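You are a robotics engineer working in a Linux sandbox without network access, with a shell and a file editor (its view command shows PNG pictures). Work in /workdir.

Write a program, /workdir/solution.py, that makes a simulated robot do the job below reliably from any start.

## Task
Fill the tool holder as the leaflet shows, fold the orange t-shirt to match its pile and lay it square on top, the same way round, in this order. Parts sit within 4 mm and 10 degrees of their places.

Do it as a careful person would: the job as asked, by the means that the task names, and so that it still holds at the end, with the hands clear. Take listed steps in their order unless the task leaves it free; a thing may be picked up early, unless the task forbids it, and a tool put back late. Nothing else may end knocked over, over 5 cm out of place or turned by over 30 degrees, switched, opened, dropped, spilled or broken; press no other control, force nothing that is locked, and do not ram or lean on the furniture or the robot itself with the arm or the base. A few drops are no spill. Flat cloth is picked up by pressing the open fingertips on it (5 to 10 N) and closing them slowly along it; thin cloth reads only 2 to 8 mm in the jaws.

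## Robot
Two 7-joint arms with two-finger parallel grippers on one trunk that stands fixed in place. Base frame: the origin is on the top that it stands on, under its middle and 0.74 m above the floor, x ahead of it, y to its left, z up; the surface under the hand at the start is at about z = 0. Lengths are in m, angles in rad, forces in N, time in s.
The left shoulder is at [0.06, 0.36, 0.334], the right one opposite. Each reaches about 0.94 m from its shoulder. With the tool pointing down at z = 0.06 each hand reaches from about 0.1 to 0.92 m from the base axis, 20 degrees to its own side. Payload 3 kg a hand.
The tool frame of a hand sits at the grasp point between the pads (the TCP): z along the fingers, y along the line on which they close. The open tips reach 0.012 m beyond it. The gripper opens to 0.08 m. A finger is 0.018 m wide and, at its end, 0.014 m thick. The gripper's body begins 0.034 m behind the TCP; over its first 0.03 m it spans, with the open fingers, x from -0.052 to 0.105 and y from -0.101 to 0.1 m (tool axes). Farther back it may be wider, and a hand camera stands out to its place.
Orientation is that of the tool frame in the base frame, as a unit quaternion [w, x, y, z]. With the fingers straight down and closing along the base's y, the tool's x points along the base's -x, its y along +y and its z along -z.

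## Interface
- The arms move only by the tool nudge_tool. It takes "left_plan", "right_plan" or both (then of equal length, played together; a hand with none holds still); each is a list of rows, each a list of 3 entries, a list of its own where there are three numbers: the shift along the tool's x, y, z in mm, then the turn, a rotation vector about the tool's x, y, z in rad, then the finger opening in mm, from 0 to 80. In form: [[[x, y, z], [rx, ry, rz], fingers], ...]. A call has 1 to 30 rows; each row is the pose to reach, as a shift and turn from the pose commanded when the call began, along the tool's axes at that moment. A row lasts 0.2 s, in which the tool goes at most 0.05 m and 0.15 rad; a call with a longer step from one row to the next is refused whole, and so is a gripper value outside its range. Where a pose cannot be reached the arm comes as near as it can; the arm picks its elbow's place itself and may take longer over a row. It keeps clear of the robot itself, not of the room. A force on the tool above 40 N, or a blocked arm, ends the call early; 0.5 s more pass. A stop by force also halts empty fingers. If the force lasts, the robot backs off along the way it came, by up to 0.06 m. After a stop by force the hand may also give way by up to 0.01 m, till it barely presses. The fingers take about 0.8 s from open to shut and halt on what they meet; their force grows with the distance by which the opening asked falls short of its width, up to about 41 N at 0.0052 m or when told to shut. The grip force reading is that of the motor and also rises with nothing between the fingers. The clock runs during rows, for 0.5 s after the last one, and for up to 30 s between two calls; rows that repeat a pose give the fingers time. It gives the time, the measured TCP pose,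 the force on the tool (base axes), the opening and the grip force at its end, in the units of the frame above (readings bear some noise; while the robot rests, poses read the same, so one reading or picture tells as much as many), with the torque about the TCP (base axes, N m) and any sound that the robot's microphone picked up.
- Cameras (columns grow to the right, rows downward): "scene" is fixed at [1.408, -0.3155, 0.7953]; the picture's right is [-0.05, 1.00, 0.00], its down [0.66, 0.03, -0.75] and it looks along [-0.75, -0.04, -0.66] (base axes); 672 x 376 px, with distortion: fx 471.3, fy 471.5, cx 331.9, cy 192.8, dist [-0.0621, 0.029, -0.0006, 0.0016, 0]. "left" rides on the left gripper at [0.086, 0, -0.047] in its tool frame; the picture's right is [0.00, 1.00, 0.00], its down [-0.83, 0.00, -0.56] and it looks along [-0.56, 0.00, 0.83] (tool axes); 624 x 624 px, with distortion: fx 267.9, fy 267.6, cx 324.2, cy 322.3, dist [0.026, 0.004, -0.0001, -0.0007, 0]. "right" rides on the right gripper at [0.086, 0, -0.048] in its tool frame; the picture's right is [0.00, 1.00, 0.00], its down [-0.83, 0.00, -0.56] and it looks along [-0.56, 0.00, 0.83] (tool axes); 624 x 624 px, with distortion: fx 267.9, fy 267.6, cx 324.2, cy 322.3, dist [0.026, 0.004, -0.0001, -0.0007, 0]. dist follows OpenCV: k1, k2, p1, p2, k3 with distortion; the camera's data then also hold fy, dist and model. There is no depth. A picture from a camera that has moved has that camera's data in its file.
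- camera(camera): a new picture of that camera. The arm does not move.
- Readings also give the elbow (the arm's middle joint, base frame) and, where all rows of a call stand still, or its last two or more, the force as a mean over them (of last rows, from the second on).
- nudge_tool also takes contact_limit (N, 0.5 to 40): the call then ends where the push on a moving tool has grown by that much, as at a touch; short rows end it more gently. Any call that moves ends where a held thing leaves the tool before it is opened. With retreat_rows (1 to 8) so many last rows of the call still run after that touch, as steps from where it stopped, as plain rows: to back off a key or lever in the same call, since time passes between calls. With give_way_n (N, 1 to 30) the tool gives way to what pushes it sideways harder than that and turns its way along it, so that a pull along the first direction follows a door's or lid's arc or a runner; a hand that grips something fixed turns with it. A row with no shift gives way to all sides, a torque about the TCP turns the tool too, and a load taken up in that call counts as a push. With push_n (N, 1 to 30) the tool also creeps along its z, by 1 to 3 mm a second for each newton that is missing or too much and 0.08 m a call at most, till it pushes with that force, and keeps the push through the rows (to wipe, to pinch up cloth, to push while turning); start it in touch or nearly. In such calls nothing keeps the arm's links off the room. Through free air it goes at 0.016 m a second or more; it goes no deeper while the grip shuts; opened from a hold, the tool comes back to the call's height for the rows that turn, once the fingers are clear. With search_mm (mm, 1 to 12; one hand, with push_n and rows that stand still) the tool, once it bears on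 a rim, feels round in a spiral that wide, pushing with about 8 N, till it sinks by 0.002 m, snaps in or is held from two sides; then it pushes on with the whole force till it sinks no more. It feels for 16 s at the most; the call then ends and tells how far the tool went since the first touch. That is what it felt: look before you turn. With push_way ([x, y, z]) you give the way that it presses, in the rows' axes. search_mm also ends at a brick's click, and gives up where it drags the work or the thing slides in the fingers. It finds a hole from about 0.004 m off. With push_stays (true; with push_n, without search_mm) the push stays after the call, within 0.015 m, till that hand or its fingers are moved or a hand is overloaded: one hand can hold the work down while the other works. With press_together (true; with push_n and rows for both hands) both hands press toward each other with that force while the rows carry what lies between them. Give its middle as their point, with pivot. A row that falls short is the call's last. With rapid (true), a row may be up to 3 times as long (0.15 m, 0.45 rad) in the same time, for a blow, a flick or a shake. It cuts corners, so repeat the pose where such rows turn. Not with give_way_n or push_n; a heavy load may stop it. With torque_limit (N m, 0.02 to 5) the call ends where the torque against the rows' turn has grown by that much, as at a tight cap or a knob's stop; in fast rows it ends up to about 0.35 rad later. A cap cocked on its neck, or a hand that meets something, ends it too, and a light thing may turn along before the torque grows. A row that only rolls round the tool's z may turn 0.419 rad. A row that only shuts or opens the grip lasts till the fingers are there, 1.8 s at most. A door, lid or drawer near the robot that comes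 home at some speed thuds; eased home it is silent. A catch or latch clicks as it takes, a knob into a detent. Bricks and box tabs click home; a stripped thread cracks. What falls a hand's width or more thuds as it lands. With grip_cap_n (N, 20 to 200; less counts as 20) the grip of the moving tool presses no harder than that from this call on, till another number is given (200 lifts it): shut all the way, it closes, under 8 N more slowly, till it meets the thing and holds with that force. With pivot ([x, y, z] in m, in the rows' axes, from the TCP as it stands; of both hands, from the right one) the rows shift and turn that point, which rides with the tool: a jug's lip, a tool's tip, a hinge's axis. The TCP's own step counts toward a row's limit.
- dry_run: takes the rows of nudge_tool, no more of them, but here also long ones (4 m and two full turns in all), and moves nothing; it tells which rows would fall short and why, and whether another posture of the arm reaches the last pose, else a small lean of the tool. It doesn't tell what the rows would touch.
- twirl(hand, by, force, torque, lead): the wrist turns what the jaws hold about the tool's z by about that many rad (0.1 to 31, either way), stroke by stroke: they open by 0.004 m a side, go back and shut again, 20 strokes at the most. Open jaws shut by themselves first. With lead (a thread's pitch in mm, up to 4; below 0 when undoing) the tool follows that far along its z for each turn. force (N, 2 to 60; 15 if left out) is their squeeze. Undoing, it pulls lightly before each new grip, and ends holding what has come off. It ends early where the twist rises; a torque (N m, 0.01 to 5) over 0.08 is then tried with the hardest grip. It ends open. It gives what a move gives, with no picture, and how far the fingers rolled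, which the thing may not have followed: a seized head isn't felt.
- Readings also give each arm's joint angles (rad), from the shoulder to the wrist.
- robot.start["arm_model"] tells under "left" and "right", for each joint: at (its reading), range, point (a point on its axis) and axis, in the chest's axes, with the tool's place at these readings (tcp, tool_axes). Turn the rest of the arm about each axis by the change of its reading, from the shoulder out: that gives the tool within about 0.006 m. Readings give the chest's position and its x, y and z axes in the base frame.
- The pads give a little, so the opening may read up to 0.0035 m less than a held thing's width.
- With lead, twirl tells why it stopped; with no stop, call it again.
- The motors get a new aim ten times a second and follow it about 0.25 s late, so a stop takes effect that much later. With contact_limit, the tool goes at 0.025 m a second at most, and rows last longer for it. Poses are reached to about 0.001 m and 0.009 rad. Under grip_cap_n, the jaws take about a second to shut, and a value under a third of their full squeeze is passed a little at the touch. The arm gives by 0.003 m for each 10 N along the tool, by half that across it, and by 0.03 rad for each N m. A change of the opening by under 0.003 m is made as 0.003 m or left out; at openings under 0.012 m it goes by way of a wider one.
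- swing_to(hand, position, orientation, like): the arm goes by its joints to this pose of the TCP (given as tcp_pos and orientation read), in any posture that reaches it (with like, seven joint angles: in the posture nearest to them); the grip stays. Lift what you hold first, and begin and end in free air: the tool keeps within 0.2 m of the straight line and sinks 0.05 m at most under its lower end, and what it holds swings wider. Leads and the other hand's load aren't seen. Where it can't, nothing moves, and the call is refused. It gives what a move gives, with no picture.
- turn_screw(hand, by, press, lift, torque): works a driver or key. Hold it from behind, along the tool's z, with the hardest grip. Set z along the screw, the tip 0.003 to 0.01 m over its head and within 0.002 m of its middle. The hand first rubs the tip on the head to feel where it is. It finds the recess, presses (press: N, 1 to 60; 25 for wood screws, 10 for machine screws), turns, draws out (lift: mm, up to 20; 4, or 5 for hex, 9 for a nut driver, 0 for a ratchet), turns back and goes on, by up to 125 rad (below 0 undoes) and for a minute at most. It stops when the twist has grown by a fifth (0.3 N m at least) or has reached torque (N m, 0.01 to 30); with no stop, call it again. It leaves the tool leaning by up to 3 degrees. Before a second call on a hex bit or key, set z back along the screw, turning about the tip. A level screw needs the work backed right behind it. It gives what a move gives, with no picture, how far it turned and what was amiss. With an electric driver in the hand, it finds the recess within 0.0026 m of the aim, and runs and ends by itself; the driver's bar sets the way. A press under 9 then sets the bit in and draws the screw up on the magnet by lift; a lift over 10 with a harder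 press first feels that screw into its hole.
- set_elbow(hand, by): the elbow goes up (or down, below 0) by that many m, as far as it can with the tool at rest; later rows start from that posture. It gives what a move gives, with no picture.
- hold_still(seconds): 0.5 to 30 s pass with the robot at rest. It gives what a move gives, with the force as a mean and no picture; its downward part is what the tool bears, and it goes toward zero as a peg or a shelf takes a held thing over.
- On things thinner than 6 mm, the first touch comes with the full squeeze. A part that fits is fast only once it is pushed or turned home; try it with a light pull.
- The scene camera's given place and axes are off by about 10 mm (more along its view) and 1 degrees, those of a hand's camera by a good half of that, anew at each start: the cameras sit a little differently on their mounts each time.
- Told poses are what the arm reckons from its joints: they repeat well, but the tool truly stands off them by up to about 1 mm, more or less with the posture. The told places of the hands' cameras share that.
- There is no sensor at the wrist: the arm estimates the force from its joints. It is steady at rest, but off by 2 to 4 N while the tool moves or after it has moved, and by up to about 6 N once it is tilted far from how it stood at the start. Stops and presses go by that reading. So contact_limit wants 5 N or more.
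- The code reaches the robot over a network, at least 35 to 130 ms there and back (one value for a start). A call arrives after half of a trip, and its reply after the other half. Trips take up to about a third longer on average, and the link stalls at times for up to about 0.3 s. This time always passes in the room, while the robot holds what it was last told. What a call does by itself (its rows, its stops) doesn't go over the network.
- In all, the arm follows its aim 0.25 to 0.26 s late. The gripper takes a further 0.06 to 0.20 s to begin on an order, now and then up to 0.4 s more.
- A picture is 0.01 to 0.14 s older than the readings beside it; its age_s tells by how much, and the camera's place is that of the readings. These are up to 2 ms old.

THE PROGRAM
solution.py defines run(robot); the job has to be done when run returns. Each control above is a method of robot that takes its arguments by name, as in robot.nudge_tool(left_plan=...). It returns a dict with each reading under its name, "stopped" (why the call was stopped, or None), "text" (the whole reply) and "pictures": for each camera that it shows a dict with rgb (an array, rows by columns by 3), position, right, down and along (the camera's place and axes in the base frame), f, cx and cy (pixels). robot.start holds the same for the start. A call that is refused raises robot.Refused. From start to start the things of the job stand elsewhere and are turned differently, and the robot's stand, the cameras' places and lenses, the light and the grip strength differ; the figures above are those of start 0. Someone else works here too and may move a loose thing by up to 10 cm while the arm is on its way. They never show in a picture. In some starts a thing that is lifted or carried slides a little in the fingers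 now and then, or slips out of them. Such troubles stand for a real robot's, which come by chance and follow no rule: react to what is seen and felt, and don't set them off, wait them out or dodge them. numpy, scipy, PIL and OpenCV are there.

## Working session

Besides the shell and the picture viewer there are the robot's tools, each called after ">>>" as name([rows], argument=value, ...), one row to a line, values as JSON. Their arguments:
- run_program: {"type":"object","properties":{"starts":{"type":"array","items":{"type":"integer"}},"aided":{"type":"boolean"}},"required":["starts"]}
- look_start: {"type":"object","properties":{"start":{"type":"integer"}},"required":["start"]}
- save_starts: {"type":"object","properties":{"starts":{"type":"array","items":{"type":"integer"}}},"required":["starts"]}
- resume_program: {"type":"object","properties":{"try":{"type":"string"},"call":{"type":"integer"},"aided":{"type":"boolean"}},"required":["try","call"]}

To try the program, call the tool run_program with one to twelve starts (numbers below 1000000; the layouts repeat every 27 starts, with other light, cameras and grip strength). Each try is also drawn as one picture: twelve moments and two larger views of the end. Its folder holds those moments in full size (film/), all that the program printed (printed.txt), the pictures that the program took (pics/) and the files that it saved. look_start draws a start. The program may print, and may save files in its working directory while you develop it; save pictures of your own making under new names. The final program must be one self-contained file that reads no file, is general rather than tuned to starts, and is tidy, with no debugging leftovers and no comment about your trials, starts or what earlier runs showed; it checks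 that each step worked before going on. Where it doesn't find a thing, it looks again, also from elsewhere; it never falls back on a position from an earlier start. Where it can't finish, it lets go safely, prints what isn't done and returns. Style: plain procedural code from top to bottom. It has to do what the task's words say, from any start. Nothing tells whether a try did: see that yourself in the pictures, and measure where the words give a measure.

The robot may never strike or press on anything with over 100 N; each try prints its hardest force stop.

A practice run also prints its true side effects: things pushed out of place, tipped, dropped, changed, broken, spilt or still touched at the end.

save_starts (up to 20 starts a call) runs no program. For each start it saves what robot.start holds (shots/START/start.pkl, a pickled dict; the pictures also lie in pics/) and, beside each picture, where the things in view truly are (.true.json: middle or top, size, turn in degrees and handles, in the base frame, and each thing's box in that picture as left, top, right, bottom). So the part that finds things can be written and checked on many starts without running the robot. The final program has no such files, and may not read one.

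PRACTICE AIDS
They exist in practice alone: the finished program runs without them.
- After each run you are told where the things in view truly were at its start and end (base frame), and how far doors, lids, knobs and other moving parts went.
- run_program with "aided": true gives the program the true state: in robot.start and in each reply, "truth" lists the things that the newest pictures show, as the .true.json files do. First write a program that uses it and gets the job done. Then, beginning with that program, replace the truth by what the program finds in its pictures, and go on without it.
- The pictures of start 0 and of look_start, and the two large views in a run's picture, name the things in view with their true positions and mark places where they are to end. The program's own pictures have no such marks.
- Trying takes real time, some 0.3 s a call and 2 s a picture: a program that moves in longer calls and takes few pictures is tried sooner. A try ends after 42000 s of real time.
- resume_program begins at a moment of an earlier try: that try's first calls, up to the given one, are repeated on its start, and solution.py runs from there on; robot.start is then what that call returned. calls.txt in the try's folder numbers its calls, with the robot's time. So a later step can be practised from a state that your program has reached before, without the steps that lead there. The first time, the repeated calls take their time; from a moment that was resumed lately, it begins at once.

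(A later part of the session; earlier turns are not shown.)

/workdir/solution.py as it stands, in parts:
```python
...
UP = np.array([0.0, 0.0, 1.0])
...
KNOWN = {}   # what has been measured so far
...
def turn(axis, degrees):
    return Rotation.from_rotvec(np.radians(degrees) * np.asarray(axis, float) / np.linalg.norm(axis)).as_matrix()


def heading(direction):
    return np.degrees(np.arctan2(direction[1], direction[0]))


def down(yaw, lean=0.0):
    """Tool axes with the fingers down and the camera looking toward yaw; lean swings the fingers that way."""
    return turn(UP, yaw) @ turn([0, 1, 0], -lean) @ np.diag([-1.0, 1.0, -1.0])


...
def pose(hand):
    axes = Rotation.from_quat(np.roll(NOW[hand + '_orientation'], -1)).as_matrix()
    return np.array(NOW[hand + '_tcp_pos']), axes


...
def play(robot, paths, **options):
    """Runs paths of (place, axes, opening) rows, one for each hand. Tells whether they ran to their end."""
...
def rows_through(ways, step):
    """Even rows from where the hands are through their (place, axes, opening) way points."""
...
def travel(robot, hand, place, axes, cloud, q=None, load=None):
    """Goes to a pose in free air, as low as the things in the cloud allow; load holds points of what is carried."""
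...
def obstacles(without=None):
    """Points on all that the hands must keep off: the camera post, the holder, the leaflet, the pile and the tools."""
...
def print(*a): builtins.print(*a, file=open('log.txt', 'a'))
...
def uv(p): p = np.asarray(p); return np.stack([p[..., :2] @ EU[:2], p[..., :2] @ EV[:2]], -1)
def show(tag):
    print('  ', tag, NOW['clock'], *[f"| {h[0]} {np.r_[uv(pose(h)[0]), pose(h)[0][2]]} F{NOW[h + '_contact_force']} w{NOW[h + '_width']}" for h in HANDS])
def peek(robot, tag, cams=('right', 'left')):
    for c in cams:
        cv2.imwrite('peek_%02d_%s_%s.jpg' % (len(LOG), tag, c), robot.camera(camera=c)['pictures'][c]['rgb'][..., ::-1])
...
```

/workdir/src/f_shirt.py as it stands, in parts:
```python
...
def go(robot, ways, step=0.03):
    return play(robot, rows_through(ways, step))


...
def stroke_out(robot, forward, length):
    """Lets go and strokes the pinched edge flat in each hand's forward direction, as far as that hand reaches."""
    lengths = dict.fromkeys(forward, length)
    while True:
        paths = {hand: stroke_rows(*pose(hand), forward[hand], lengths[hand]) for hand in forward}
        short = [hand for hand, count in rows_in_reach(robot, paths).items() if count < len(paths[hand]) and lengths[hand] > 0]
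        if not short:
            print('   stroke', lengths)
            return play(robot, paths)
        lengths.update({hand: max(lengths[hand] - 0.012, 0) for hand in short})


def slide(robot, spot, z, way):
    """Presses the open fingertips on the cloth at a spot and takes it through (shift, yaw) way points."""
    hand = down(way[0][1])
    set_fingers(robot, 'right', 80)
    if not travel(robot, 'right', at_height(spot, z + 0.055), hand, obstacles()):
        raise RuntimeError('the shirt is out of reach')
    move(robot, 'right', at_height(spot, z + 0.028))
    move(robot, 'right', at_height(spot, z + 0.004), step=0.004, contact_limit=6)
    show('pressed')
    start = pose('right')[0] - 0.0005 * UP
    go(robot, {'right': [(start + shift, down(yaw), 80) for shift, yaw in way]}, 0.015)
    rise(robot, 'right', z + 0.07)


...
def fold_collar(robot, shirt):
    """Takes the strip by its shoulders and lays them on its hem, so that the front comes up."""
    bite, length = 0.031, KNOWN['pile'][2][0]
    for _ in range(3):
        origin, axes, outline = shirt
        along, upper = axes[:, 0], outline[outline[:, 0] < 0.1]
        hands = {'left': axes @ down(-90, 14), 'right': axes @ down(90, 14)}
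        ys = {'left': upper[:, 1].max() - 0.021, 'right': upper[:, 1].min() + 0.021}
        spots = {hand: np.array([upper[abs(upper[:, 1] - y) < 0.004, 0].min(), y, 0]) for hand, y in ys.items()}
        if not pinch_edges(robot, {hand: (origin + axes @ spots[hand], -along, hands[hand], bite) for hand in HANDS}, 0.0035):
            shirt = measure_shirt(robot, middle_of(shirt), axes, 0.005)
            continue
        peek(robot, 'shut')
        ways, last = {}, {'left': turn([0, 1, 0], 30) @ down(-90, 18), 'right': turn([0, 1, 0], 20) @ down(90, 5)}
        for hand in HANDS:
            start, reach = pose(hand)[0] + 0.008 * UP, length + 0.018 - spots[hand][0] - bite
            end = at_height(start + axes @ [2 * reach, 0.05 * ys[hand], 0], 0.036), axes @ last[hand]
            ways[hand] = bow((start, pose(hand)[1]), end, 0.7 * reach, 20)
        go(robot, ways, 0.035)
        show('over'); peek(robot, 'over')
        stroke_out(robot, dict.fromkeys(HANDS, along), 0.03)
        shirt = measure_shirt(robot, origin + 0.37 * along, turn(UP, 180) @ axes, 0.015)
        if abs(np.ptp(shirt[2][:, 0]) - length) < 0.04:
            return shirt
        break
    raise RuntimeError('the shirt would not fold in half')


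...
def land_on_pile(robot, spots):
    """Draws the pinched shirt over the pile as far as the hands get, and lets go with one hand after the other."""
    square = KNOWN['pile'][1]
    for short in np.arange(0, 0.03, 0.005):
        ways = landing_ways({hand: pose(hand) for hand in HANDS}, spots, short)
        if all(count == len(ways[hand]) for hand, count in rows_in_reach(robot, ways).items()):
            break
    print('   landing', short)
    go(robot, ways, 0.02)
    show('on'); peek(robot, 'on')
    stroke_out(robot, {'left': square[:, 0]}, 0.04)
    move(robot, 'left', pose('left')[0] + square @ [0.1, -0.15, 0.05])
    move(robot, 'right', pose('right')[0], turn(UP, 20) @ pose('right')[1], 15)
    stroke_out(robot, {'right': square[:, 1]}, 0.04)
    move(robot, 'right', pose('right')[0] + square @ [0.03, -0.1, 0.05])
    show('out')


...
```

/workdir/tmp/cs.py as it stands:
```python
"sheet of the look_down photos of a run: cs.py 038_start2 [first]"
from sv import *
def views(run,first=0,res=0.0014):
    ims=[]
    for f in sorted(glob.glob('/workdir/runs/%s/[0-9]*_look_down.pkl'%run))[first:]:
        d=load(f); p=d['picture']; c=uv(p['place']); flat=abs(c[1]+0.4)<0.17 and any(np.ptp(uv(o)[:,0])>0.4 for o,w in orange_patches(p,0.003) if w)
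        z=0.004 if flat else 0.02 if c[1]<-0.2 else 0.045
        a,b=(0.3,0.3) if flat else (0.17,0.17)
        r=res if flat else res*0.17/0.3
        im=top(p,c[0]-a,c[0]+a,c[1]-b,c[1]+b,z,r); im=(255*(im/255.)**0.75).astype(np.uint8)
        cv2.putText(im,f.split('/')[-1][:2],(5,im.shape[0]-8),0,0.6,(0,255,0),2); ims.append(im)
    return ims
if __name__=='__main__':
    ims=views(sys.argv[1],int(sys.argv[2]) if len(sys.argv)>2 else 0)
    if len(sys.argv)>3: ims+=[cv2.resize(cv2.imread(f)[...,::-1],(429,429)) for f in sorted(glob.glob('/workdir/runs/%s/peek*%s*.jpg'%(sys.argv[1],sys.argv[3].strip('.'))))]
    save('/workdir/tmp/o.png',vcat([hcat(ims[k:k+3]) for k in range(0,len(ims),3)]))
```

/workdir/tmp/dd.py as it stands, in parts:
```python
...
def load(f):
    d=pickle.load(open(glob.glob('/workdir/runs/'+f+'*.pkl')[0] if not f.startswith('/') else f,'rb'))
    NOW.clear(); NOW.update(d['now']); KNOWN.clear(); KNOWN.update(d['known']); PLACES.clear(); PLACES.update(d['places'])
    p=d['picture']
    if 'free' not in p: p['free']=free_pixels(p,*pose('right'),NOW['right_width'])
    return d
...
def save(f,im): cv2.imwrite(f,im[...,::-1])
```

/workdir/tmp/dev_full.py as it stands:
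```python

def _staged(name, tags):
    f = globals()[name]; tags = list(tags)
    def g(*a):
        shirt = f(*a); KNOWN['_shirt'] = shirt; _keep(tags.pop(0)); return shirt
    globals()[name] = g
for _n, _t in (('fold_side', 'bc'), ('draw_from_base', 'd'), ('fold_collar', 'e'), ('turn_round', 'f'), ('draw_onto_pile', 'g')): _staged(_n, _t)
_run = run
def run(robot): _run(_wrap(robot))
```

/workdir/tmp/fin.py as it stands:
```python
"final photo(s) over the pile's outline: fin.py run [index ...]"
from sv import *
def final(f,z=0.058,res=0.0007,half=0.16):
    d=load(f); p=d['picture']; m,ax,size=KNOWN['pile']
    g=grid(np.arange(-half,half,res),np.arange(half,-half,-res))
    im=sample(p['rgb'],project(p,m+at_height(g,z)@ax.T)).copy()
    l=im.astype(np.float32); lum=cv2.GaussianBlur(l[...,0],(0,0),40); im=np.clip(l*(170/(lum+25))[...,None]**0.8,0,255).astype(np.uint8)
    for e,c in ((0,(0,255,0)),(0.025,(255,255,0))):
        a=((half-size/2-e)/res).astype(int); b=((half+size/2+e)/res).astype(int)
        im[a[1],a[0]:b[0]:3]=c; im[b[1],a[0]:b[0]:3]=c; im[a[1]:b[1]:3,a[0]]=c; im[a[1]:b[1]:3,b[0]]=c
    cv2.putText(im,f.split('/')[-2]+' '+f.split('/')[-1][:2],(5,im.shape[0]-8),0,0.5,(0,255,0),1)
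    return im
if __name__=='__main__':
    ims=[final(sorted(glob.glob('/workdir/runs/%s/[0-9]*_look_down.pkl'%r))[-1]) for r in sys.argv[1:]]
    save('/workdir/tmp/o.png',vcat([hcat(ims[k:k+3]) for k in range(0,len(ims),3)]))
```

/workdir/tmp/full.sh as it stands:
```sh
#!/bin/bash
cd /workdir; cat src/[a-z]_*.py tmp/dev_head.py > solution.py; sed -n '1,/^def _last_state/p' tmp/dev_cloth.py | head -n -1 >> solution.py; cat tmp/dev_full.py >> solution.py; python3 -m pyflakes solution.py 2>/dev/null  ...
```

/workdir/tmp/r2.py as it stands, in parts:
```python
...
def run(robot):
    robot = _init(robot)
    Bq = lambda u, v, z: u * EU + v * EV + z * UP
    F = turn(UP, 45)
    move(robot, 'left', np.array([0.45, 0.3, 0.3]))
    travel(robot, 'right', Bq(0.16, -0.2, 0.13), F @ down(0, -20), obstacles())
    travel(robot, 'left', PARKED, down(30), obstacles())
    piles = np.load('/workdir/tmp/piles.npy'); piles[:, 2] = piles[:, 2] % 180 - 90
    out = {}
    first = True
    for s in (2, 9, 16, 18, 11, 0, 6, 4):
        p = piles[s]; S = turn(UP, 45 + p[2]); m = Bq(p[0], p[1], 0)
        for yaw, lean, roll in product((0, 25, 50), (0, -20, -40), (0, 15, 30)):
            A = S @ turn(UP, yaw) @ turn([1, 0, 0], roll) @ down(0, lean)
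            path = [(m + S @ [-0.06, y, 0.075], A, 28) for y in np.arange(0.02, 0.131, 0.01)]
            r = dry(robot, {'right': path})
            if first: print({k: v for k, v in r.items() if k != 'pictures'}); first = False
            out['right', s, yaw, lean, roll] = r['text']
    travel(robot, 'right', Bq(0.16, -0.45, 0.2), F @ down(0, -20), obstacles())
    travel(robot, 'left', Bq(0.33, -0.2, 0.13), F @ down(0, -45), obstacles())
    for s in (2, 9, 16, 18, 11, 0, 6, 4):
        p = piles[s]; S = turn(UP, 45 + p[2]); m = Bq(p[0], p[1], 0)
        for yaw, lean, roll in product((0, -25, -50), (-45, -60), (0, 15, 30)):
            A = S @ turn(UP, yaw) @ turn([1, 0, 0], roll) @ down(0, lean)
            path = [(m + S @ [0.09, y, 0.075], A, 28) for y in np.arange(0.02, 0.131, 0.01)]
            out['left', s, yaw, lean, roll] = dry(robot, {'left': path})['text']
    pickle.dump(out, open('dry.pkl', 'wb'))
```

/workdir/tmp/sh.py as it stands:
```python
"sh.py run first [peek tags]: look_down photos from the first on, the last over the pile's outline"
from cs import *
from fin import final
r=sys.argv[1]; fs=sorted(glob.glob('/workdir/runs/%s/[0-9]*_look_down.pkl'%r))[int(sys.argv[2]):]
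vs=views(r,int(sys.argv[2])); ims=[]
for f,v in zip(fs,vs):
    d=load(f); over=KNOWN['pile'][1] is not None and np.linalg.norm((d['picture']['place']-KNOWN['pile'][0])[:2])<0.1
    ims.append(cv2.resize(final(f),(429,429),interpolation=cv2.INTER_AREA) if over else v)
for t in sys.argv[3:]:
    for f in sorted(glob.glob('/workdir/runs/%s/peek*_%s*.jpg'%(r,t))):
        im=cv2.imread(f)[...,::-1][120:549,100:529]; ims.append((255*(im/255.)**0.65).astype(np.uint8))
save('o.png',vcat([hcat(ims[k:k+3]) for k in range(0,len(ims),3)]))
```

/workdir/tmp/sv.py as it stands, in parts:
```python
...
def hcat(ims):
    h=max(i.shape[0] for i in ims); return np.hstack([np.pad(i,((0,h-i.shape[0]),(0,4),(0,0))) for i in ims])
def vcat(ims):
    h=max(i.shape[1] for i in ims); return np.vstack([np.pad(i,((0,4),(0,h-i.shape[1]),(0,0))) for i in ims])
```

>>> resume_program(try="054_start45", call=304)

```text
start 45: the program ran to its end; ended at 524 s after 29 calls; force stops 0; side effects: none; picture: runs/055_start45/film.png
truly, at the start (base frame, m): chalk reel middle [0.895, -0.321, 0.016], turned 125.0 degrees; pocket tape middle [0.823, -0.41, 0.015], turned 141.0 degrees; plumb bob middle [0.765, -0.347, 0.013], turned 135.0 degrees; white crayon middle [0.736, -0.306, 0.009], turned 141.0 degrees; black crayon middle [0.704, -0.221, 0.009], turned 107.0 degrees; chalk flask middle [0.907, -0.448, 0.051], turned 128.0 degrees; orange t-shirt middle [0.418, -0.19, 0.002], its own corners (two of the hem, then the upper outer ends) [[0.473, 0.122, 0.002], [0.73, -0.136, 0.003], [0.522, -0.474, 0.003], [0.134, -0.086, 0.003]], the middle of its top edge [0.259, -0.349, 0.002], 100% lying open
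truly, at the end (base frame, m): chalk reel middle [0.766, -0.496, 0.053], turned 135.0 degrees; pocket tape middle [0.686, -0.417, 0.052], turned 44.0 degrees; plumb bob middle [0.667, -0.514, 0.049], turned -39.0 degrees; white crayon middle [0.739, -0.584, 0.064], turned -2.0 degrees; black crayon middle [0.706, -0.551, 0.064], turned -3.0 degrees; chalk flask middle [0.625, -0.47, 0.059], turned 96.0 degrees; orange t-shirt middle [0.153, 0.171, 0.053], its own corners (two of the hem, then the upper outer ends) [[0.054, 0.105, 0.055], [0.042, 0.161, 0.051], [0.121, 0.223, 0.05], [0.111, 0.199, 0.065]], the middle of its top edge [0.056, 0.128, 0.048], 27% lying open; folded orange t-shirt middle [0.156, 0.168, 0.031], turned 115.0 degrees; folded orange t-shirt middle [0.16, 0.164, 0.01], turned 112.0 degrees
```

```bash
cd /workdir; cat runs/055_start45/log.txt | cut -c1-420; cd tmp; python3 sh.py 055_start45 0 shut on
```

```text
   pinched 496.9 | l [ 0.207 -0.284  0.023] F[1.2, -0.7, 3.7] w0.0079 | r [ 0.071 -0.209  0.022] F[1.0, 4.6, 6.4] w0.0079
   landing 0.0
   on 502.5 | l [0.318 0.041 0.074] F[0.1, -1.3, 0.0] w0.0079 | r [0.173 0.091 0.071] F[1.8, 0.3, 2.5] w0.0075
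   stroke {'left': 0.04}
   stroke {'right': 0.016}
   out 513.4 | l [ 0.368 -0.137  0.183] F[-0.3, -2.8, 0.1] w0.075 | r [ 0.163 -0.026  0.181] F[-0.2, 1.9, 1.5] w0.0748
STATE g 513.4
   0 look_down None 523.6 None
   on pile 0.76 [-0.006  0.004  0.   ] -2 [0.241 0.212] 0.014
```

View /workdir/tmp/o.png

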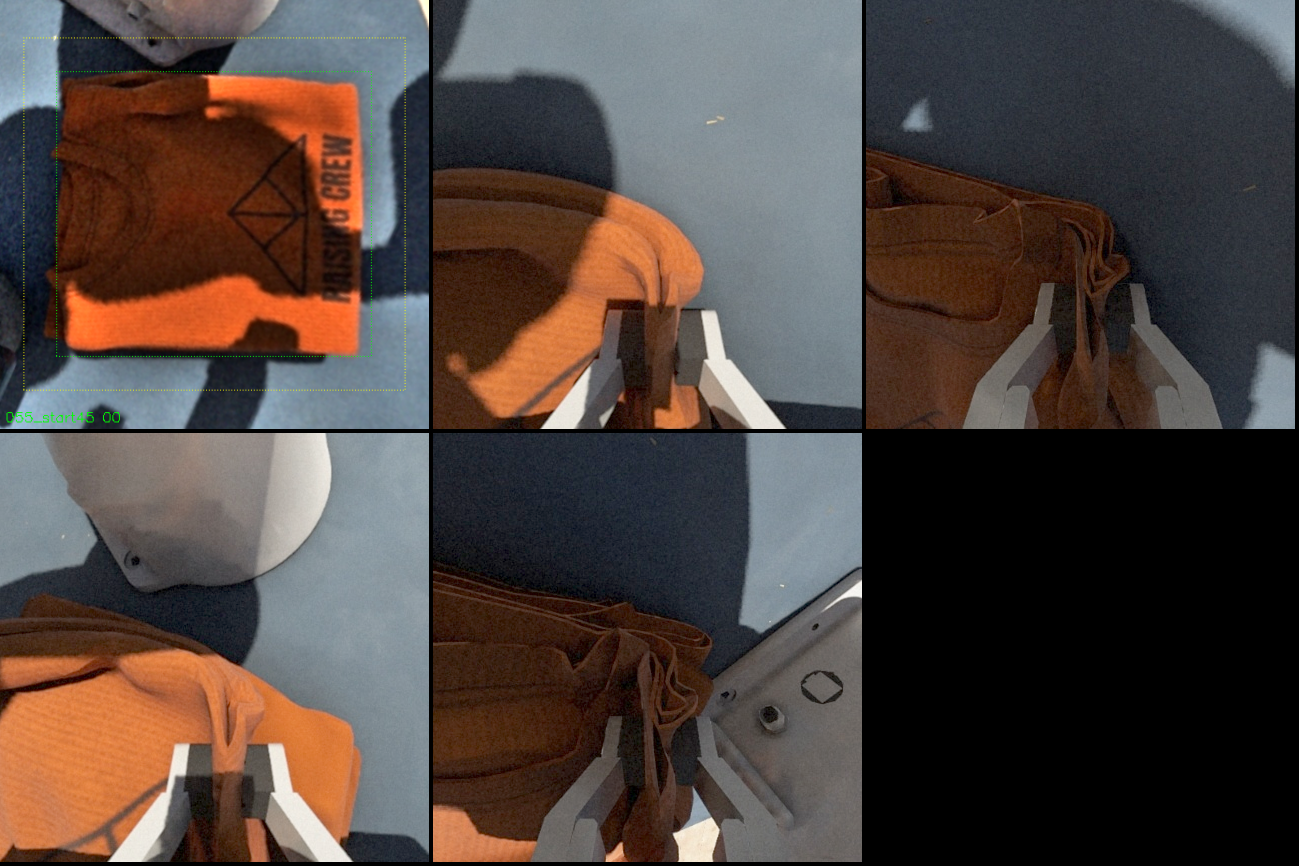

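```bash
cd /workdir; python3 - <<'EOF'
s=open('src/f_shirt.py').read()
s=s.replace("end, 0.7 * reach, 20)","end, VAR['bow'] * reach, 20)")
s=s.replace("""    go(robot, {'right': [(start + shift, down(yaw), 80) for shift, yaw in way]}, 0.015)
""","""    play(robot, rows_through({'right': [(start + shift, down(yaw), 80) for shift, yaw in way]}, 0.015), **VAR['push'])
    show('slid')
""")
s=s.replace("max(lengths[hand] - 0.012, 0)","max(lengths[hand] - 0.006, 0)")
s=s.replace("turn(UP, 20) @ pose('right')[1], 15)","turn(UP, 30) @ pose('right')[1], 15)")
open('src/f_shirt.py','w').write(s)
import numpy as np
p=np.load('tmp/piles.npy')
open('tmp/dev_piles.py','w').write('\n_PILES = np.array(%s)\n'%np.round(np.c_[p[:,:2],p[:,2]%180-90],3).tolist())
EOF
cat > tmp/dev_var.py <<'EOF'

VAR = {}
_measure_pile = measure_pile
def measure_pile(robot):
    _measure_pile(robot)
    k = int(np.linalg.norm((_PILES - np.r_[uv(KNOWN['pile'][0]), heading(KNOWN['pile'][1][:, 0]) - 45]) * [1, 1, 0.003], axis=1).argmin())
    if not VAR:
        VAR.update(bow=0.95 if k in (0, 5, 22, 25, 11, 1) else 0.7, push={'push_n': 7} if k in (0, 12, 22, 16, 11, 17) else {})
        print('VAR', k, VAR)
_check = check_on_pile
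def check_on_pile(robot, shirt):
    try: _check(robot, shirt)
    finally:
        m, sq, _ = KNOWN['pile']
        for tag, (x, y, yaw) in (('side', (0.05, -0.13, 100)),):
            travel(robot, 'right', m + sq @ [x, y, 0.17], sq @ down(yaw, 25), obstacles()); peek(robot, tag, ('right',))
EOF
sed -i 's#cat tmp/dev_full.py >> solution.py#cat tmp/dev_piles.py tmp/dev_var.py tmp/dev_full.py >> solution.py#' tmp/full.sh; tmp/full.sh
```

```text
(no output)
```

>>> run_program(starts=[27,39,32,33,49,43,52,44,65,28])

```text
start 27: the program ran to its end; ended at 499 s after 329 calls; force stops 1, the hardest at 40 N; side effects: crew tee is still touched; picture: runs/056_start27/film.png
truly, at the start (base frame, m): chalk reel middle [0.889, -0.318, 0.016], turned 146.0 degrees; pocket tape middle [0.819, -0.397, 0.015], turned 154.0 degrees; plumb bob middle [0.751, -0.326, 0.013], turned 144.0 degrees; white crayon middle [0.712, -0.28, 0.009], turned 130.0 degrees; black crayon middle [0.705, -0.201, 0.009], turned 123.0 degrees; chalk flask middle [0.895, -0.466, 0.051], turned 118.0 degrees; orange t-shirt middle [0.418, -0.19, 0.002], its own corners (two of the hem, then the upper outer ends) [[0.473, 0.122, 0.002], [0.73, -0.136, 0.003], [0.522, -0.474, 0.003], [0.134, -0.086, 0.003]], the middle of its top edge [0.26, -0.349, 0.002], 100% lying open; tool holder leaflet middle [0.633, -0.743, 0.133], turned 149.0 degrees
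truly, at the end (base frame, m): chalk reel middle [0.766, -0.497, 0.053], turned 135.0 degrees; pocket tape middle [0.686, -0.418, 0.052], turned -37.0 degrees; plumb bob middle [0.668, -0.514, 0.049], turned -29.0 degrees; white crayon middle [0.739, -0.584, 0.064], turned -3.0 degrees; black crayon middle [0.706, -0.55, 0.064], turned -11.0 degrees; chalk flask middle [0.626, -0.47, 0.059], turned 91.0 degrees; orange t-shirt middle [0.201, 0.215, 0.054], its own corners (two of the hem, then the upper outer ends) [[0.156, 0.121, 0.055], [0.121, 0.177, 0.055], [0.14, 0.176, 0.047], [0.159, 0.208, 0.064]], the middle of its top edge [0.11, 0.141, 0.042], 27% lying open; folded orange t-shirt middle [0.205, 0.213, 0.031], turned 135.0 degrees; folded orange t-shirt middle [0.209, 0.213, 0.01], turned 133.0 degrees

start 39: the program ran to its end; ended at 515 s after 334 calls; force stops 0; side effects: none; picture: runs/056_start39/film.png
truly, at the start (base frame, m): chalk reel middle [0.878, -0.307, 0.016], turned 147.0 degrees; pocket tape middle [0.844, -0.413, 0.015], turned 114.0 degrees; plumb bob middle [0.743, -0.328, 0.013], turned 134.0 degrees; white crayon middle [0.683, -0.315, 0.009], turned 127.0 degrees; black crayon middle [0.712, -0.212, 0.009], turned 139.0 degrees; chalk flask middle [0.903, -0.454, 0.051], turned 130.0 degrees; orange t-shirt middle [0.418, -0.19, 0.002], its own corners (two of the hem, then the upper outer ends) [[0.473, 0.122, 0.002], [0.73, -0.136, 0.003], [0.522, -0.474, 0.003], [0.134, -0.086, 0.003]], the middle of its top edge [0.26, -0.349, 0.002], 100% lying open; tool holder leaflet middle [0.464, -0.712, 0.133], turned 142.0 degrees
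truly, at the end (base frame, m): chalk reel middle [0.766, -0.496, 0.053], turned 135.0 degrees; pocket tape middle [0.686, -0.417, 0.052], turned 122.0 degrees; plumb bob middle [0.667, -0.512, 0.049], turned 0.0 degrees; white crayon middle [0.739, -0.584, 0.064], turned 25.0 degrees; black crayon middle [0.706, -0.551, 0.064], turned -3.0 degrees; chalk flask middle [0.626, -0.471, 0.059], turned 90.0 degrees; orange t-shirt middle [0.191, 0.197, 0.054], its own corners (two of the hem, then the upper outer ends) [[0.123, 0.091, 0.047], [0.095, 0.153, 0.06], [0.159, 0.256, 0.05], [0.239, 0.15, 0.051]], the middle of its top edge [0.1, 0.149, 0.053], 27% lying open; folded orange t-shirt middle [0.188, 0.203, 0.031], turned 129.0 degrees; folded orange t-shirt middle [0.192, 0.201, 0.01], turned 127.0 degrees

start 32: the program ran to its end; ended at 534 s after 332 calls; force stops 0; side effects: none; picture: runs/056_start32/film.png
truly, at the start (base frame, m): chalk reel middle [0.891, -0.337, 0.016], turned 147.0 degrees; pocket tape middle [0.812, -0.389, 0.015], turned 144.0 degrees; plumb bob middle [0.76, -0.316, 0.013], turned 138.0 degrees; white crayon middle [0.713, -0.276, 0.009], turned 137.0 degrees; black crayon middle [0.634, -0.296, 0.009], turned 135.0 degrees; chalk flask middle [0.874, -0.427, 0.051], turned 129.0 degrees; orange t-shirt middle [0.418, -0.19, 0.002], its own corners (two of the hem, then the upper outer ends) [[0.473, 0.122, 0.002], [0.73, -0.136, 0.003], [0.522, -0.474, 0.003], [0.134, -0.086, 0.003]], the middle of its top edge [0.259, -0.349, 0.002], 100% lying open; tool holder leaflet middle [0.521, -0.744, 0.133], turned 118.0 degrees
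truly, at the end (base frame, m): chalk reel middle [0.765, -0.496, 0.053], turned 135.0 degrees; pocket tape middle [0.685, -0.418, 0.052], turned 153.0 degrees; plumb bob middle [0.669, -0.511, 0.048], turned -45.0 degrees; white crayon middle [0.739, -0.584, 0.064], turned -3.0 degrees; black crayon middle [0.706, -0.551, 0.064], turned -11.0 degrees; chalk flask middle [0.625, -0.472, 0.059], turned 149.0 degrees; orange t-shirt middle [0.165, 0.156, 0.054], its own corners (two of the hem, then the upper outer ends) [[0.084, 0.077, 0.052], [0.06, 0.141, 0.051], [0.086, 0.176, 0.051], [0.142, 0.073, 0.051]], the middle of its top edge [0.058, 0.118, 0.049], 28% lying open; folded orange t-shirt middle [0.166, 0.161, 0.031], turned 120.0 degrees; folded orange t-shirt middle [0.171, 0.157, 0.01], turned 118.0 degrees

start 33: the program ran to its end; ended at 617 s after 394 calls; force stops 0; side effects: none; picture: runs/056_start33/film.png
truly, at the start (base frame, m): chalk reel middle [0.949, -0.332, 0.016], turned 126.0 degrees; pocket tape middle [0.844, -0.376, 0.015], turned 126.0 degrees; plumb bob middle [0.795, -0.298, 0.013], turned 125.0 degrees; white crayon middle [0.74, -0.251, 0.009], turned 135.0 degrees; black crayon middle [0.676, -0.253, 0.009], turned 134.0 degrees; chalk flask middle [0.918, -0.465, 0.051], turned 134.0 degrees; orange t-shirt middle [0.453, -0.155, 0.002], its own corners (two of the hem, then the upper outer ends) [[0.508, 0.158, 0.002], [0.766, -0.1, 0.003], [0.558, -0.439, 0.003], [0.169, -0.051, 0.003]], the middle of its top edge [0.295, -0.313, 0.002], 100% lying open; tool holder leaflet middle [0.66, -0.696, 0.133], turned 141.0 degrees
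truly, at the end (base frame, m): chalk reel middle [0.801, -0.461, 0.053], turned 134.0 degrees; pocket tape middle [0.721, -0.382, 0.052], turned -88.0 degrees; plumb bob middle [0.704, -0.479, 0.049], turned 0.0 degrees; white crayon middle [0.774, -0.547, 0.064], turned 107.0 degrees; black crayon middle [0.741, -0.515, 0.064], turned -3.0 degrees; chalk flask middle [0.661, -0.436, 0.059], turned 85.0 degrees; orange t-shirt middle [0.15, 0.157, 0.053], its own corners (two of the hem, then the upper outer ends) [[0.116, 0.046, 0.049], [0.056, 0.094, 0.053], [0.094, 0.178, 0.051], [0.092, 0.162, 0.062]], the middle of its top edge [0.065, 0.081, 0.051], 28% lying open; folded orange t-shirt middle [0.153, 0.157, 0.031], turned 143.0 degrees; folded orange t-shirt middle [0.164, 0.148, 0.01], turned 141.0 degrees

start 49: the program ran to its end; ended at 233 s after 159 calls; force stops 0; side effects: none; picture: runs/056_start49/film.png
truly, at the start (base frame, m): chalk reel middle [0.919, -0.308, 0.016], turned 129.0 degrees; pocket tape middle [0.848, -0.377, 0.015], turned 134.0 degrees; plumb bob middle [0.801, -0.303, 0.013], turned 134.0 degrees; white crayon middle [0.754, -0.245, 0.009], turned 127.0 degrees; black crayon middle [0.744, -0.176, 0.009], turned 147.0 degrees; chalk flask middle [0.923, -0.422, 0.051], turned 128.0 degrees; orange t-shirt middle [0.453, -0.155, 0.002], its own corners (two of the hem, then the upper outer ends) [[0.508, 0.158, 0.002], [0.766, -0.1, 0.003], [0.558, -0.439, 0.003], [0.169, -0.051, 0.003]], the middle of its top edge [0.295, -0.313, 0.002], 100% lying open; tool holder leaflet middle [0.559, -0.674, 0.133], turned 139.0 degrees
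truly, at the end (base frame, m): chalk reel middle [0.919, -0.308, 0.016], turned 129.0 degrees; pocket tape middle [0.848, -0.377, 0.015], turned 134.0 degrees; plumb bob middle [0.704, -0.479, 0.048], turned -6.0 degrees; white crayon middle [0.775, -0.548, 0.064], turned -3.0 degrees; black crayon middle [0.74, -0.515, 0.064], turned 0.0 degrees; chalk flask middle [0.965, -0.366, 0.018], turned 144.0 degrees; orange t-shirt middle [0.453, -0.155, 0.002], its own corners (two of the hem, then the upper outer ends) [[0.508, 0.158, 0.002], [0.766, -0.1, 0.003], [0.558, -0.439, 0.002], [0.169, -0.051, 0.002]], the middle of its top edge [0.295, -0.313, 0.002], 100% lying open; tool holder leaflet middle [0.559, -0.674, 0.133], turned 139.0 degrees; folded orange t-shirt middle [0.16, 0.162, 0.031], turned 141.0 degrees; folded orange t-shirt middle [0.165, 0.156, 0.01], turned 138.0 degrees

start 43: the program ran to its end; ended at 519 s after 325 calls; force stops 0; side effects: none; picture: runs/056_start43/film.png
truly, at the start (base frame, m): chalk reel middle [0.907, -0.341, 0.016], turned 130.0 degrees; pocket tape middle [0.83, -0.376, 0.015], turned 130.0 degrees; plumb bob middle [0.762, -0.335, 0.013], turned 133.0 degrees; white crayon middle [0.69, -0.322, 0.009], turned 134.0 degrees; black crayon middle [0.648, -0.254, 0.009], turned 130.0 degrees; chalk flask middle [0.866, -0.433, 0.051], turned 132.0 degrees; orange t-shirt middle [0.418, -0.19, 0.002], its own corners (two of the hem, then the upper outer ends) [[0.473, 0.122, 0.002], [0.73, -0.136, 0.003], [0.522, -0.474, 0.003], [0.134, -0.086, 0.003]], the middle of its top edge [0.259, -0.349, 0.002], 100% lying open
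truly, at the end (base frame, m): chalk reel middle [0.766, -0.496, 0.053], turned 135.0 degrees; pocket tape middle [0.686, -0.418, 0.052], turned -49.0 degrees; plumb bob middle [0.669, -0.511, 0.048], turned -45.0 degrees; white crayon middle [0.738, -0.583, 0.064], turned -3.0 degrees; black crayon middle [0.705, -0.551, 0.064], turned -3.0 degrees; chalk flask middle [0.626, -0.47, 0.059], turned 117.0 degrees; orange t-shirt middle [0.176, 0.15, 0.053], its own corners (two of the hem, then the upper outer ends) [[0.154, 0.032, 0.049], [0.095, 0.076, 0.06], [0.139, 0.151, 0.048], [0.12, 0.15, 0.065]], the middle of its top edge [0.102, 0.076, 0.048], 28% lying open; folded orange t-shirt middle [0.185, 0.147, 0.031], turned 153.0 degrees; folded orange t-shirt middle [0.195, 0.141, 0.01], turned 151.0 degrees

start 52: the program ran to its end; ended at 505 s after 335 calls; force stops 0; side effects: none; picture: runs/056_start52/film.png
truly, at the start (base frame, m): chalk reel middle [0.89, -0.322, 0.016], turned 139.0 degrees; pocket tape middle [0.845, -0.394, 0.015], turned 141.0 degrees; plumb bob middle [0.76, -0.322, 0.013], turned 130.0 degrees; white crayon middle [0.699, -0.308, 0.009], turned 131.0 degrees; black crayon middle [0.683, -0.24, 0.009], turned 119.0 degrees; chalk flask middle [0.887, -0.47, 0.051], turned 158.0 degrees; orange t-shirt middle [0.418, -0.19, 0.002], its own corners (two of the hem, then the upper outer ends) [[0.473, 0.122, 0.002], [0.73, -0.136, 0.003], [0.522, -0.474, 0.003], [0.134, -0.086, 0.003]], the middle of its top edge [0.259, -0.349, 0.002], 100% lying open; folded orange t-shirt middle [0.267, 0.147, 0.031], turned 137.0 degrees; folded orange t-shirt middle [0.272, 0.145, 0.01], turned 135.0 degrees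; tool holder leaflet middle [0.596, -0.78, 0.133], turned 141.0 degrees
truly, at the end (base frame, m): chalk reel middle [0.765, -0.497, 0.053], turned 136.0 degrees; pocket tape middle [0.686, -0.417, 0.052], turned -175.0 degrees; plumb bob middle [0.668, -0.512, 0.049], turned -30.0 degrees; white crayon middle [0.739, -0.583, 0.064], turned -3.0 degrees; black crayon middle [0.705, -0.55, 0.064], turned -3.0 degrees; chalk flask middle [0.626, -0.47, 0.059], turned 131.0 degrees; orange t-shirt middle [0.258, 0.15, 0.054], its own corners (two of the hem, then the upper outer ends) [[0.216, 0.049, 0.049], [0.169, 0.111, 0.055], [0.208, 0.14, 0.049], [0.281, 0.057, 0.051]], the middle of its top edge [0.16, 0.086, 0.044], 29% lying open; folded orange t-shirt middle [0.259, 0.154, 0.031], turned 136.0 degrees; folded orange t-shirt middle [0.27, 0.147, 0.01], turned 134.0 degrees

start 44: the program ran to its end; ended at 496 s after 323 calls; force stops 0; side effects: none; picture: runs/056_start44/film.png
truly, at the start (base frame, m): chalk reel middle [0.902, -0.355, 0.016], turned 135.0 degrees; pocket tape middle [0.807, -0.401, 0.015], turned 124.0 degrees; plumb bob middle [0.761, -0.337, 0.013], turned 121.0 degrees; white crayon middle [0.692, -0.195, 0.009], turned 135.0 degrees; black crayon middle [0.705, -0.292, 0.009], turned 111.0 degrees; chalk flask middle [0.869, -0.452, 0.051], turned 156.0 degrees; orange t-shirt middle [0.418, -0.19, 0.002], its own corners (two of the hem, then the upper outer ends) [[0.473, 0.122, 0.002], [0.73, -0.136, 0.003], [0.522, -0.474, 0.003], [0.134, -0.086, 0.003]], the middle of its top edge [0.259, -0.349, 0.002], 100% lying open; tool holder leaflet middle [0.586, -0.729, 0.133], turned 131.0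 degrees; folded orange t-shirt middle [0.202, 0.152, 0.031], turned 115.0 degrees; folded orange t-shirt middle [0.207, 0.149, 0.01], turned 113.0 degrees
truly, at the end (base frame, m): chalk reel middle [0.765, -0.497, 0.053], turned 135.0 degrees; pocket tape middle [0.687, -0.417, 0.052], turned -95.0 degrees; plumb bob middle [0.668, -0.512, 0.049], turned -30.0 degrees; white crayon middle [0.739, -0.583, 0.064], turned -19.0 degrees; black crayon middle [0.705, -0.55, 0.064], turned -12.0 degrees; chalk flask middle [0.627, -0.47, 0.059], turned 137.0 degrees; orange t-shirt middle [0.197, 0.158, 0.053], its own corners (two of the hem, then the upper outer ends) [[0.107, 0.076, 0.051], [0.085, 0.141, 0.058], [0.179, 0.225, 0.051], [0.149, 0.189, 0.062]], the middle of its top edge [0.087, 0.136, 0.052], 28% lying open; folded orange t-shirt middle [0.2, 0.156, 0.031], turned 114.0 degrees; folded orange t-shirt middle [0.207, 0.149, 0.01], turned 113.0 degrees

start 65: the program ran to its end; ended at 524 s after 347 calls; force stops 1, the hardest at 40 N; side effects: none; picture: runs/056_start65/film.png
truly, at the start (base frame, m): chalk reel middle [0.9, -0.365, 0.016], turned 123.0 degrees; pocket tape middle [0.798, -0.385, 0.015], turned 141.0 degrees; plumb bob middle [0.785, -0.292, 0.013], turned 140.0 degrees; white crayon middle [0.729, -0.274, 0.009], turned 132.0 degrees; black crayon middle [0.624, -0.295, 0.009], turned 116.0 degrees; chalk flask middle [0.878, -0.486, 0.051], turned 130.0 degrees; orange t-shirt middle [0.418, -0.19, 0.002], its own corners (two of the hem, then the upper outer ends) [[0.473, 0.122, 0.002], [0.73, -0.136, 0.003], [0.522, -0.474, 0.003], [0.134, -0.086, 0.003]], the middle of its top edge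 [0.26, -0.349, 0.002], 100% lying open
truly, at the end (base frame, m): chalk reel middle [0.765, -0.497, 0.053], turned 135.0 degrees; pocket tape middle [0.686, -0.417, 0.052], turned -90.0 degrees; plumb bob middle [0.667, -0.512, 0.049], turned 1.0 degrees; white crayon middle [0.738, -0.583, 0.064], turned -3.0 degrees; black crayon middle [0.705, -0.55, 0.064], turned -11.0 degrees; chalk flask middle [0.625, -0.471, 0.059], turned 112.0 degrees; orange t-shirt middle [0.17, 0.189, 0.054], its own corners (two of the hem, then the upper outer ends) [[0.085, 0.12, 0.049], [0.081, 0.163, 0.055], [0.089, 0.227, 0.052], [0.133, 0.141, 0.049]], the middle of its top edge [0.069, 0.145, 0.049], 26% lying open; folded orange t-shirt middle [0.176, 0.186, 0.031], turned 120.0 degrees; folded orange t-shirt middle [0.178, 0.186, 0.01], turned 117.0 degrees

start 28: the program ran to its end; ended at 521 s after 348 calls; force stops 0; side effects: none; picture: runs/056_start28/film.png
truly, at the start (base frame, m): chalk reel middle [0.921, -0.351, 0.016], turned 121.0 degrees; pocket tape middle [0.82, -0.408, 0.015], turned 146.0 degrees; plumb bob middle [0.765, -0.315, 0.013], turned 134.0 degrees; white crayon middle [0.716, -0.288, 0.009], turned 134.0 degrees; black crayon middle [0.665, -0.28, 0.009], turned 128.0 degrees; chalk flask middle [0.886, -0.477, 0.051], turned 122.0 degrees; orange t-shirt middle [0.418, -0.19, 0.002], its own corners (two of the hem, then the upper outer ends) [[0.473, 0.122, 0.002], [0.73, -0.136, 0.003], [0.522, -0.474, 0.003], [0.134, -0.086, 0.003]], the middle of its top edge [0.259, -0.349, 0.002], 100% lying open; tool holder leaflet middle [0.605, -0.712, 0.133], turned 139.0 degrees
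truly, at the end (base frame, m): chalk reel middle [0.766, -0.497, 0.053], turned 135.0 degrees; pocket tape middle [0.687, -0.418, 0.052], turned 55.0 degrees; plumb bob middle [0.668, -0.513, 0.049], turned -46.0 degrees; white crayon middle [0.738, -0.584, 0.064], turned -3.0 degrees; black crayon middle [0.706, -0.551, 0.064], turned -3.0 degrees; chalk flask middle [0.626, -0.471, 0.059], turned 92.0 degrees; orange t-shirt middle [0.2, 0.145, 0.052], its own corners (two of the hem, then the upper outer ends) [[0.187, 0.038, 0.034], [0.17, 0.065, 0.057], [0.144, 0.121, 0.053], [0.275, 0.05, 0.027]], the middle of its top edge [0.07, 0.103, 0.043], 32% lying open; folded orange t-shirt middle [0.169, 0.154, 0.031], turned 123.0 degrees; folded orange t-shirt middle [0.169, 0.156, 0.01], turned 121.0 degrees
```

```bash
cd /workdir; for r in runs/056_*; do echo == $r; sed -n '/find_shirts/,$p' $r/log.txt | grep -E "VAR|on pile|landing|Stopped|limit at|stroke \{'(left|right)': [0-9.]+\}|refused|STATE [ef]" -B0 | cut -c1-330 | grep -v STATE; grep -B1 -E "STATE [cef]" $r/log.txt | grep shirt | cut -c1-100; done; tail -25 runs/056_start49/log.txt | cut -c1-220
```

```text
== runs/056_start27
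VAR 0 {'bow': 0.95, 'push': {'push_n': 7}}
--
   stop 322.3 nudge_tool {} stopped in row 13 (left hand): the force on the tool passed its limit at 40 N (the readings are from after the stop); the commanded pose is now the measured one [ 0.152 -0.076  0.016]
--
--
--
   landing 0.0
--
   stroke {'left': 0.04}
   stroke {'right': 0.010000000000000007}
--
   on pile 0.76 [-0.005  0.008  0.   ] -5 [0.242 0.217] 0.011
shirt [-0.068 -0.368] 0.5 [-0.001 -0.111] [0.498 0.103]
shirt [ 0.499 -0.372] -180.50000000000003 [-0.003 -0.104] [0.227 0.104]
shirt [ 0.166 -0.337] 4.75 [-0.002 -0.109] [0.242 0.109]
== runs/056_start28
VAR 1 {'bow': 0.95, 'push': {}}
--
--
--
   landing 0.0
--
   stroke {'left': 0.04}
   stroke {'right': 0.04}
--
   on pile 0.69 [0.    0.008 0.   ] -1 [0.245 0.219] 0.055
Stopped: the shirt does not lie square on the pile. Not done: laying it on the pile.
shirt [-0.069 -0.367] 0.75 [-0.001 -0.109] [0.498 0.103]
shirt [ 0.496 -0.364] -178.50000000000003 [-0.002 -0.107] [0.227 0.11 ]
shirt [ 0.024 -0.308] -10.5 [-0.003 -0.116] [0.246 0.108]
== runs/056_start32
VAR 5 {'bow': 0.95, 'push': {}}
--
--
--
   landing 0.0
--
   stroke {'left': 0.04}
   stroke {'right': 0.04}
--
   on pile 0.78 [-0.006  0.015  0.   ] -8 [0.24  0.209] 0.025
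Stopped: the shirt does not lie square on the pile. Not done: laying it on the pile.
shirt [-0.072 -0.374] 0.25 [-0.    -0.107] [0.502 0.103]
shirt [ 0.496 -0.351] -179.0 [-0.007 -0.082] [0.231 0.127]
shirt [ 0.021 -0.302] -12.250000000000007 [-0.001 -0.102] [0.242 0.109]
== runs/056_start33
VAR 6 {'bow': 0.7, 'push': {}}
--
--
--
   landing 0.0
--
   stroke {'left': 0.04}
   stroke {'right': 0.04}
--
   on pile 0.69 [-0.009  0.015  0.   ] -5 [0.238 0.208] 0.03
Stopped: the shirt does not lie square on the pile. Not done: laying it on the pile.
shirt [-0.021 -0.362] 0.75 [-0.    -0.107] [0.502 0.106]
shirt [ 0.502 -0.361] -179.0 [-0.002 -0.109] [0.24  0.103]
shirt [ 0.151 -0.347] 9.25 [-0.002 -0.103] [0.24  0.106]
== runs/056_start39
VAR 12 {'bow': 0.7, 'push': {'push_n': 7}}
--
--
--
   landing 0.0
--
   stroke {'left': 0.04}
   stroke {'right': 0.016000000000000007}
--
   on pile 0.84 [-0.006  0.006  0.   ] -3 [0.235 0.208] 0.01
shirt [-0.072 -0.369] 7.105427357601002e-15 [-0.    -0.106] [0.501 0.106]
shirt [ 0.491 -0.374] -180.75 [-0.004 -0.107] [0.23  0.104]
shirt [ 0.126 -0.326] -1.750000000000007 [-0.005 -0.101] [0.233 0.109]
== runs/056_start43
VAR 16 {'bow': 0.7, 'push': {'push_n': 7}}
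--
--
--
   landing 0.0
--
   stroke {'left': 0.04}
   stroke {'right': 0.04}
--
   on pile 0.85 [-0.007  0.019  0.   ] -9 [0.235 0.207] 0.026
Stopped: the shirt does not lie square on the pile. Not done: laying it on the pile.
shirt [-0.07  -0.368] -0.5 [-0.    -0.102] [0.501 0.106]
shirt [ 0.495 -0.37 ] -179.75000000000003 [-0.002 -0.106] [0.234 0.105]
shirt [ 0.201 -0.385] 21.0 [-0.001 -0.103] [0.238 0.106]
== runs/056_start44
VAR 17 {'bow': 0.7, 'push': {'push_n': 7}}
--
--
--
   landing 0.0
--
   stroke {'left': 0.04}
   stroke {'right': 0.04}
--
   on pile 0.66 [-0.007  0.015  0.   ] -4 [0.236 0.208] 0.023
shirt [-0.068 -0.361] -1.5 [-0.001 -0.104] [0.5   0.105]
shirt [ 0.489 -0.361] -180.24999999999997 [-0.004 -0.094] [0.231 0.116]
shirt [ 0.017 -0.312] -20.25 [-0.004 -0.09 ] [0.236 0.119]
== runs/056_start49
== runs/056_start52
VAR 25 {'bow': 0.95, 'push': {}}
--
--
--
   landing 0.0
--
   stroke {'left': 0.04}
   stroke {'right': 0.04}
--
   on pile 0.66 [-0.011  0.02   0.   ] -8 [0.239 0.206] 0.027
Stopped: the shirt does not lie square on the pile. Not done: laying it on the pile.
shirt [-0.069 -0.373] -0.5 [-0.    -0.105] [0.5   0.108]
shirt [ 0.499 -0.401] -181.25000000000003 [-0.005 -0.126] [0.234 0.081]
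shirt [ 0.177 -0.42 ] 2.75 [-0.001 -0.107] [0.241 0.1  ]
== runs/056_start65
VAR 11 {'bow': 0.95, 'push': {'push_n': 7}}
--
   stop 380.8 nudge_tool {} stopped in row 12 (right hand): the force on the tool passed its limit at 40 N (the readings are from after the stop); the commanded pose is now the measured one [ 0.493 -0.411  0.016]
--
--
--
   landing 0.0
--
   stroke {'left': 0.04}
   stroke {'right': 0.010000000000000007}
--
   on pile 0.87 [-0.009  0.007  0.   ] -5 [0.24  0.209] 0.017
shirt [-0.073 -0.376] 0.25 [-0.    -0.104] [0.501 0.108]
shirt [ 0.496 -0.371] -178.75000000000003 [-0.001 -0.107] [0.234 0.103]
shirt [ 0.044 -0.276] -13.750000000000004 [-0.003 -0.108] [0.24  0.102]
   7 pick_up black crayon 81.2 None
  put 0.32 z 0.009 heading 79
   stop 102.9 nudge_tool {'contact_limit': 6} stopped in row 11 (right hand): the force on the tool changed by as much as [ 0.742 -0.508  0.095]
  lowered True 0.0954 [-0.7, -2.0, 2.4]
   8 look_round black crayon 110.5 None
  in seat black crayon 0.58
   9 pick_up plumb bob 118.0 None
  lowered False 0.0454 [-2.0, -2.1, -3.2]
  aside
   10 look_round plumb bob 140.9 None
   11 pick_up plumb bob 151.2 None
  put 0.83 z 0.018 heading 87
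  lowered True 0.0867 [-0.7, 0.2, -0.6]
  straighten 0.15
  straighten 0.15
   12 look_round plumb bob 204.6 None
  in seat plumb bob 0.82
   13 pick_up chalk flask 211.3 None
  put 0.43 z 0.01 heading 87
   stop 221.9 nudge_tool {} stopped in row 4 (right hand): the held thing left the tool; the commanded pose is now the measured one [ 0.922 -0.422  0.181]
   text 221.9 ['heard: thud']
  lowered False 0.1808 [-2.5, -0.9, -0.4]
   14 look_round chalk flask 230.1 None
  drag [-0.017 -0.042  0.   ]
Stopped: the chalk flask is out of reach. Not done: chalk flask, chalk reel, pocket tape, folding the shirt, laying it on the pile.
```

```bash
cd /workdir/tmp; cat > row2.py <<'EOF'
"row2.py runs...: after the collar fold, before the draw, on the pile, from the side"
from cs import *
from fin import final
rows=[]
for r in sys.argv[1:]:
    fs=sorted(glob.glob('/workdir/runs/%s/[0-9]*_look_down.pkl'%r)); vs=views(r); ims=[]
    for k,(f,v) in enumerate(zip(fs,vs)):
        d=load(f); over=KNOWN['pile'][1] is not None and np.linalg.norm((d['picture']['place']-KNOWN['pile'][0])[:2])<0.1
        if over and k<len(fs)-1: continue
        if over or 'folding the shirt' in d['done'] or (k+1<len(fs) and 'folding the shirt' in load(fs[k+1])['done']):
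            ims.append(cv2.resize(final(f) if over else v,(340,340),interpolation=cv2.INTER_AREA))
    ims=ims[:1]+ims[-2:]
    for f in glob.glob('/workdir/runs/%s/peek*side*.jpg'%r):
        im=cv2.imread(f)[::-1,::-1,::-1][190:530,100:560]; ims.append((255*(im/255.)**0.65).astype(np.uint8))
    if ims: rows.append(hcat(ims))
save('o.png',vcat(rows))
EOF
python3 row2.py 056_start27 056_start32 056_start52 056_start65 056_start28; cp o.png o2.png; python3 row2.py 056_start39 056_start33 056_start43 056_start44
```

```text
(no output)
```

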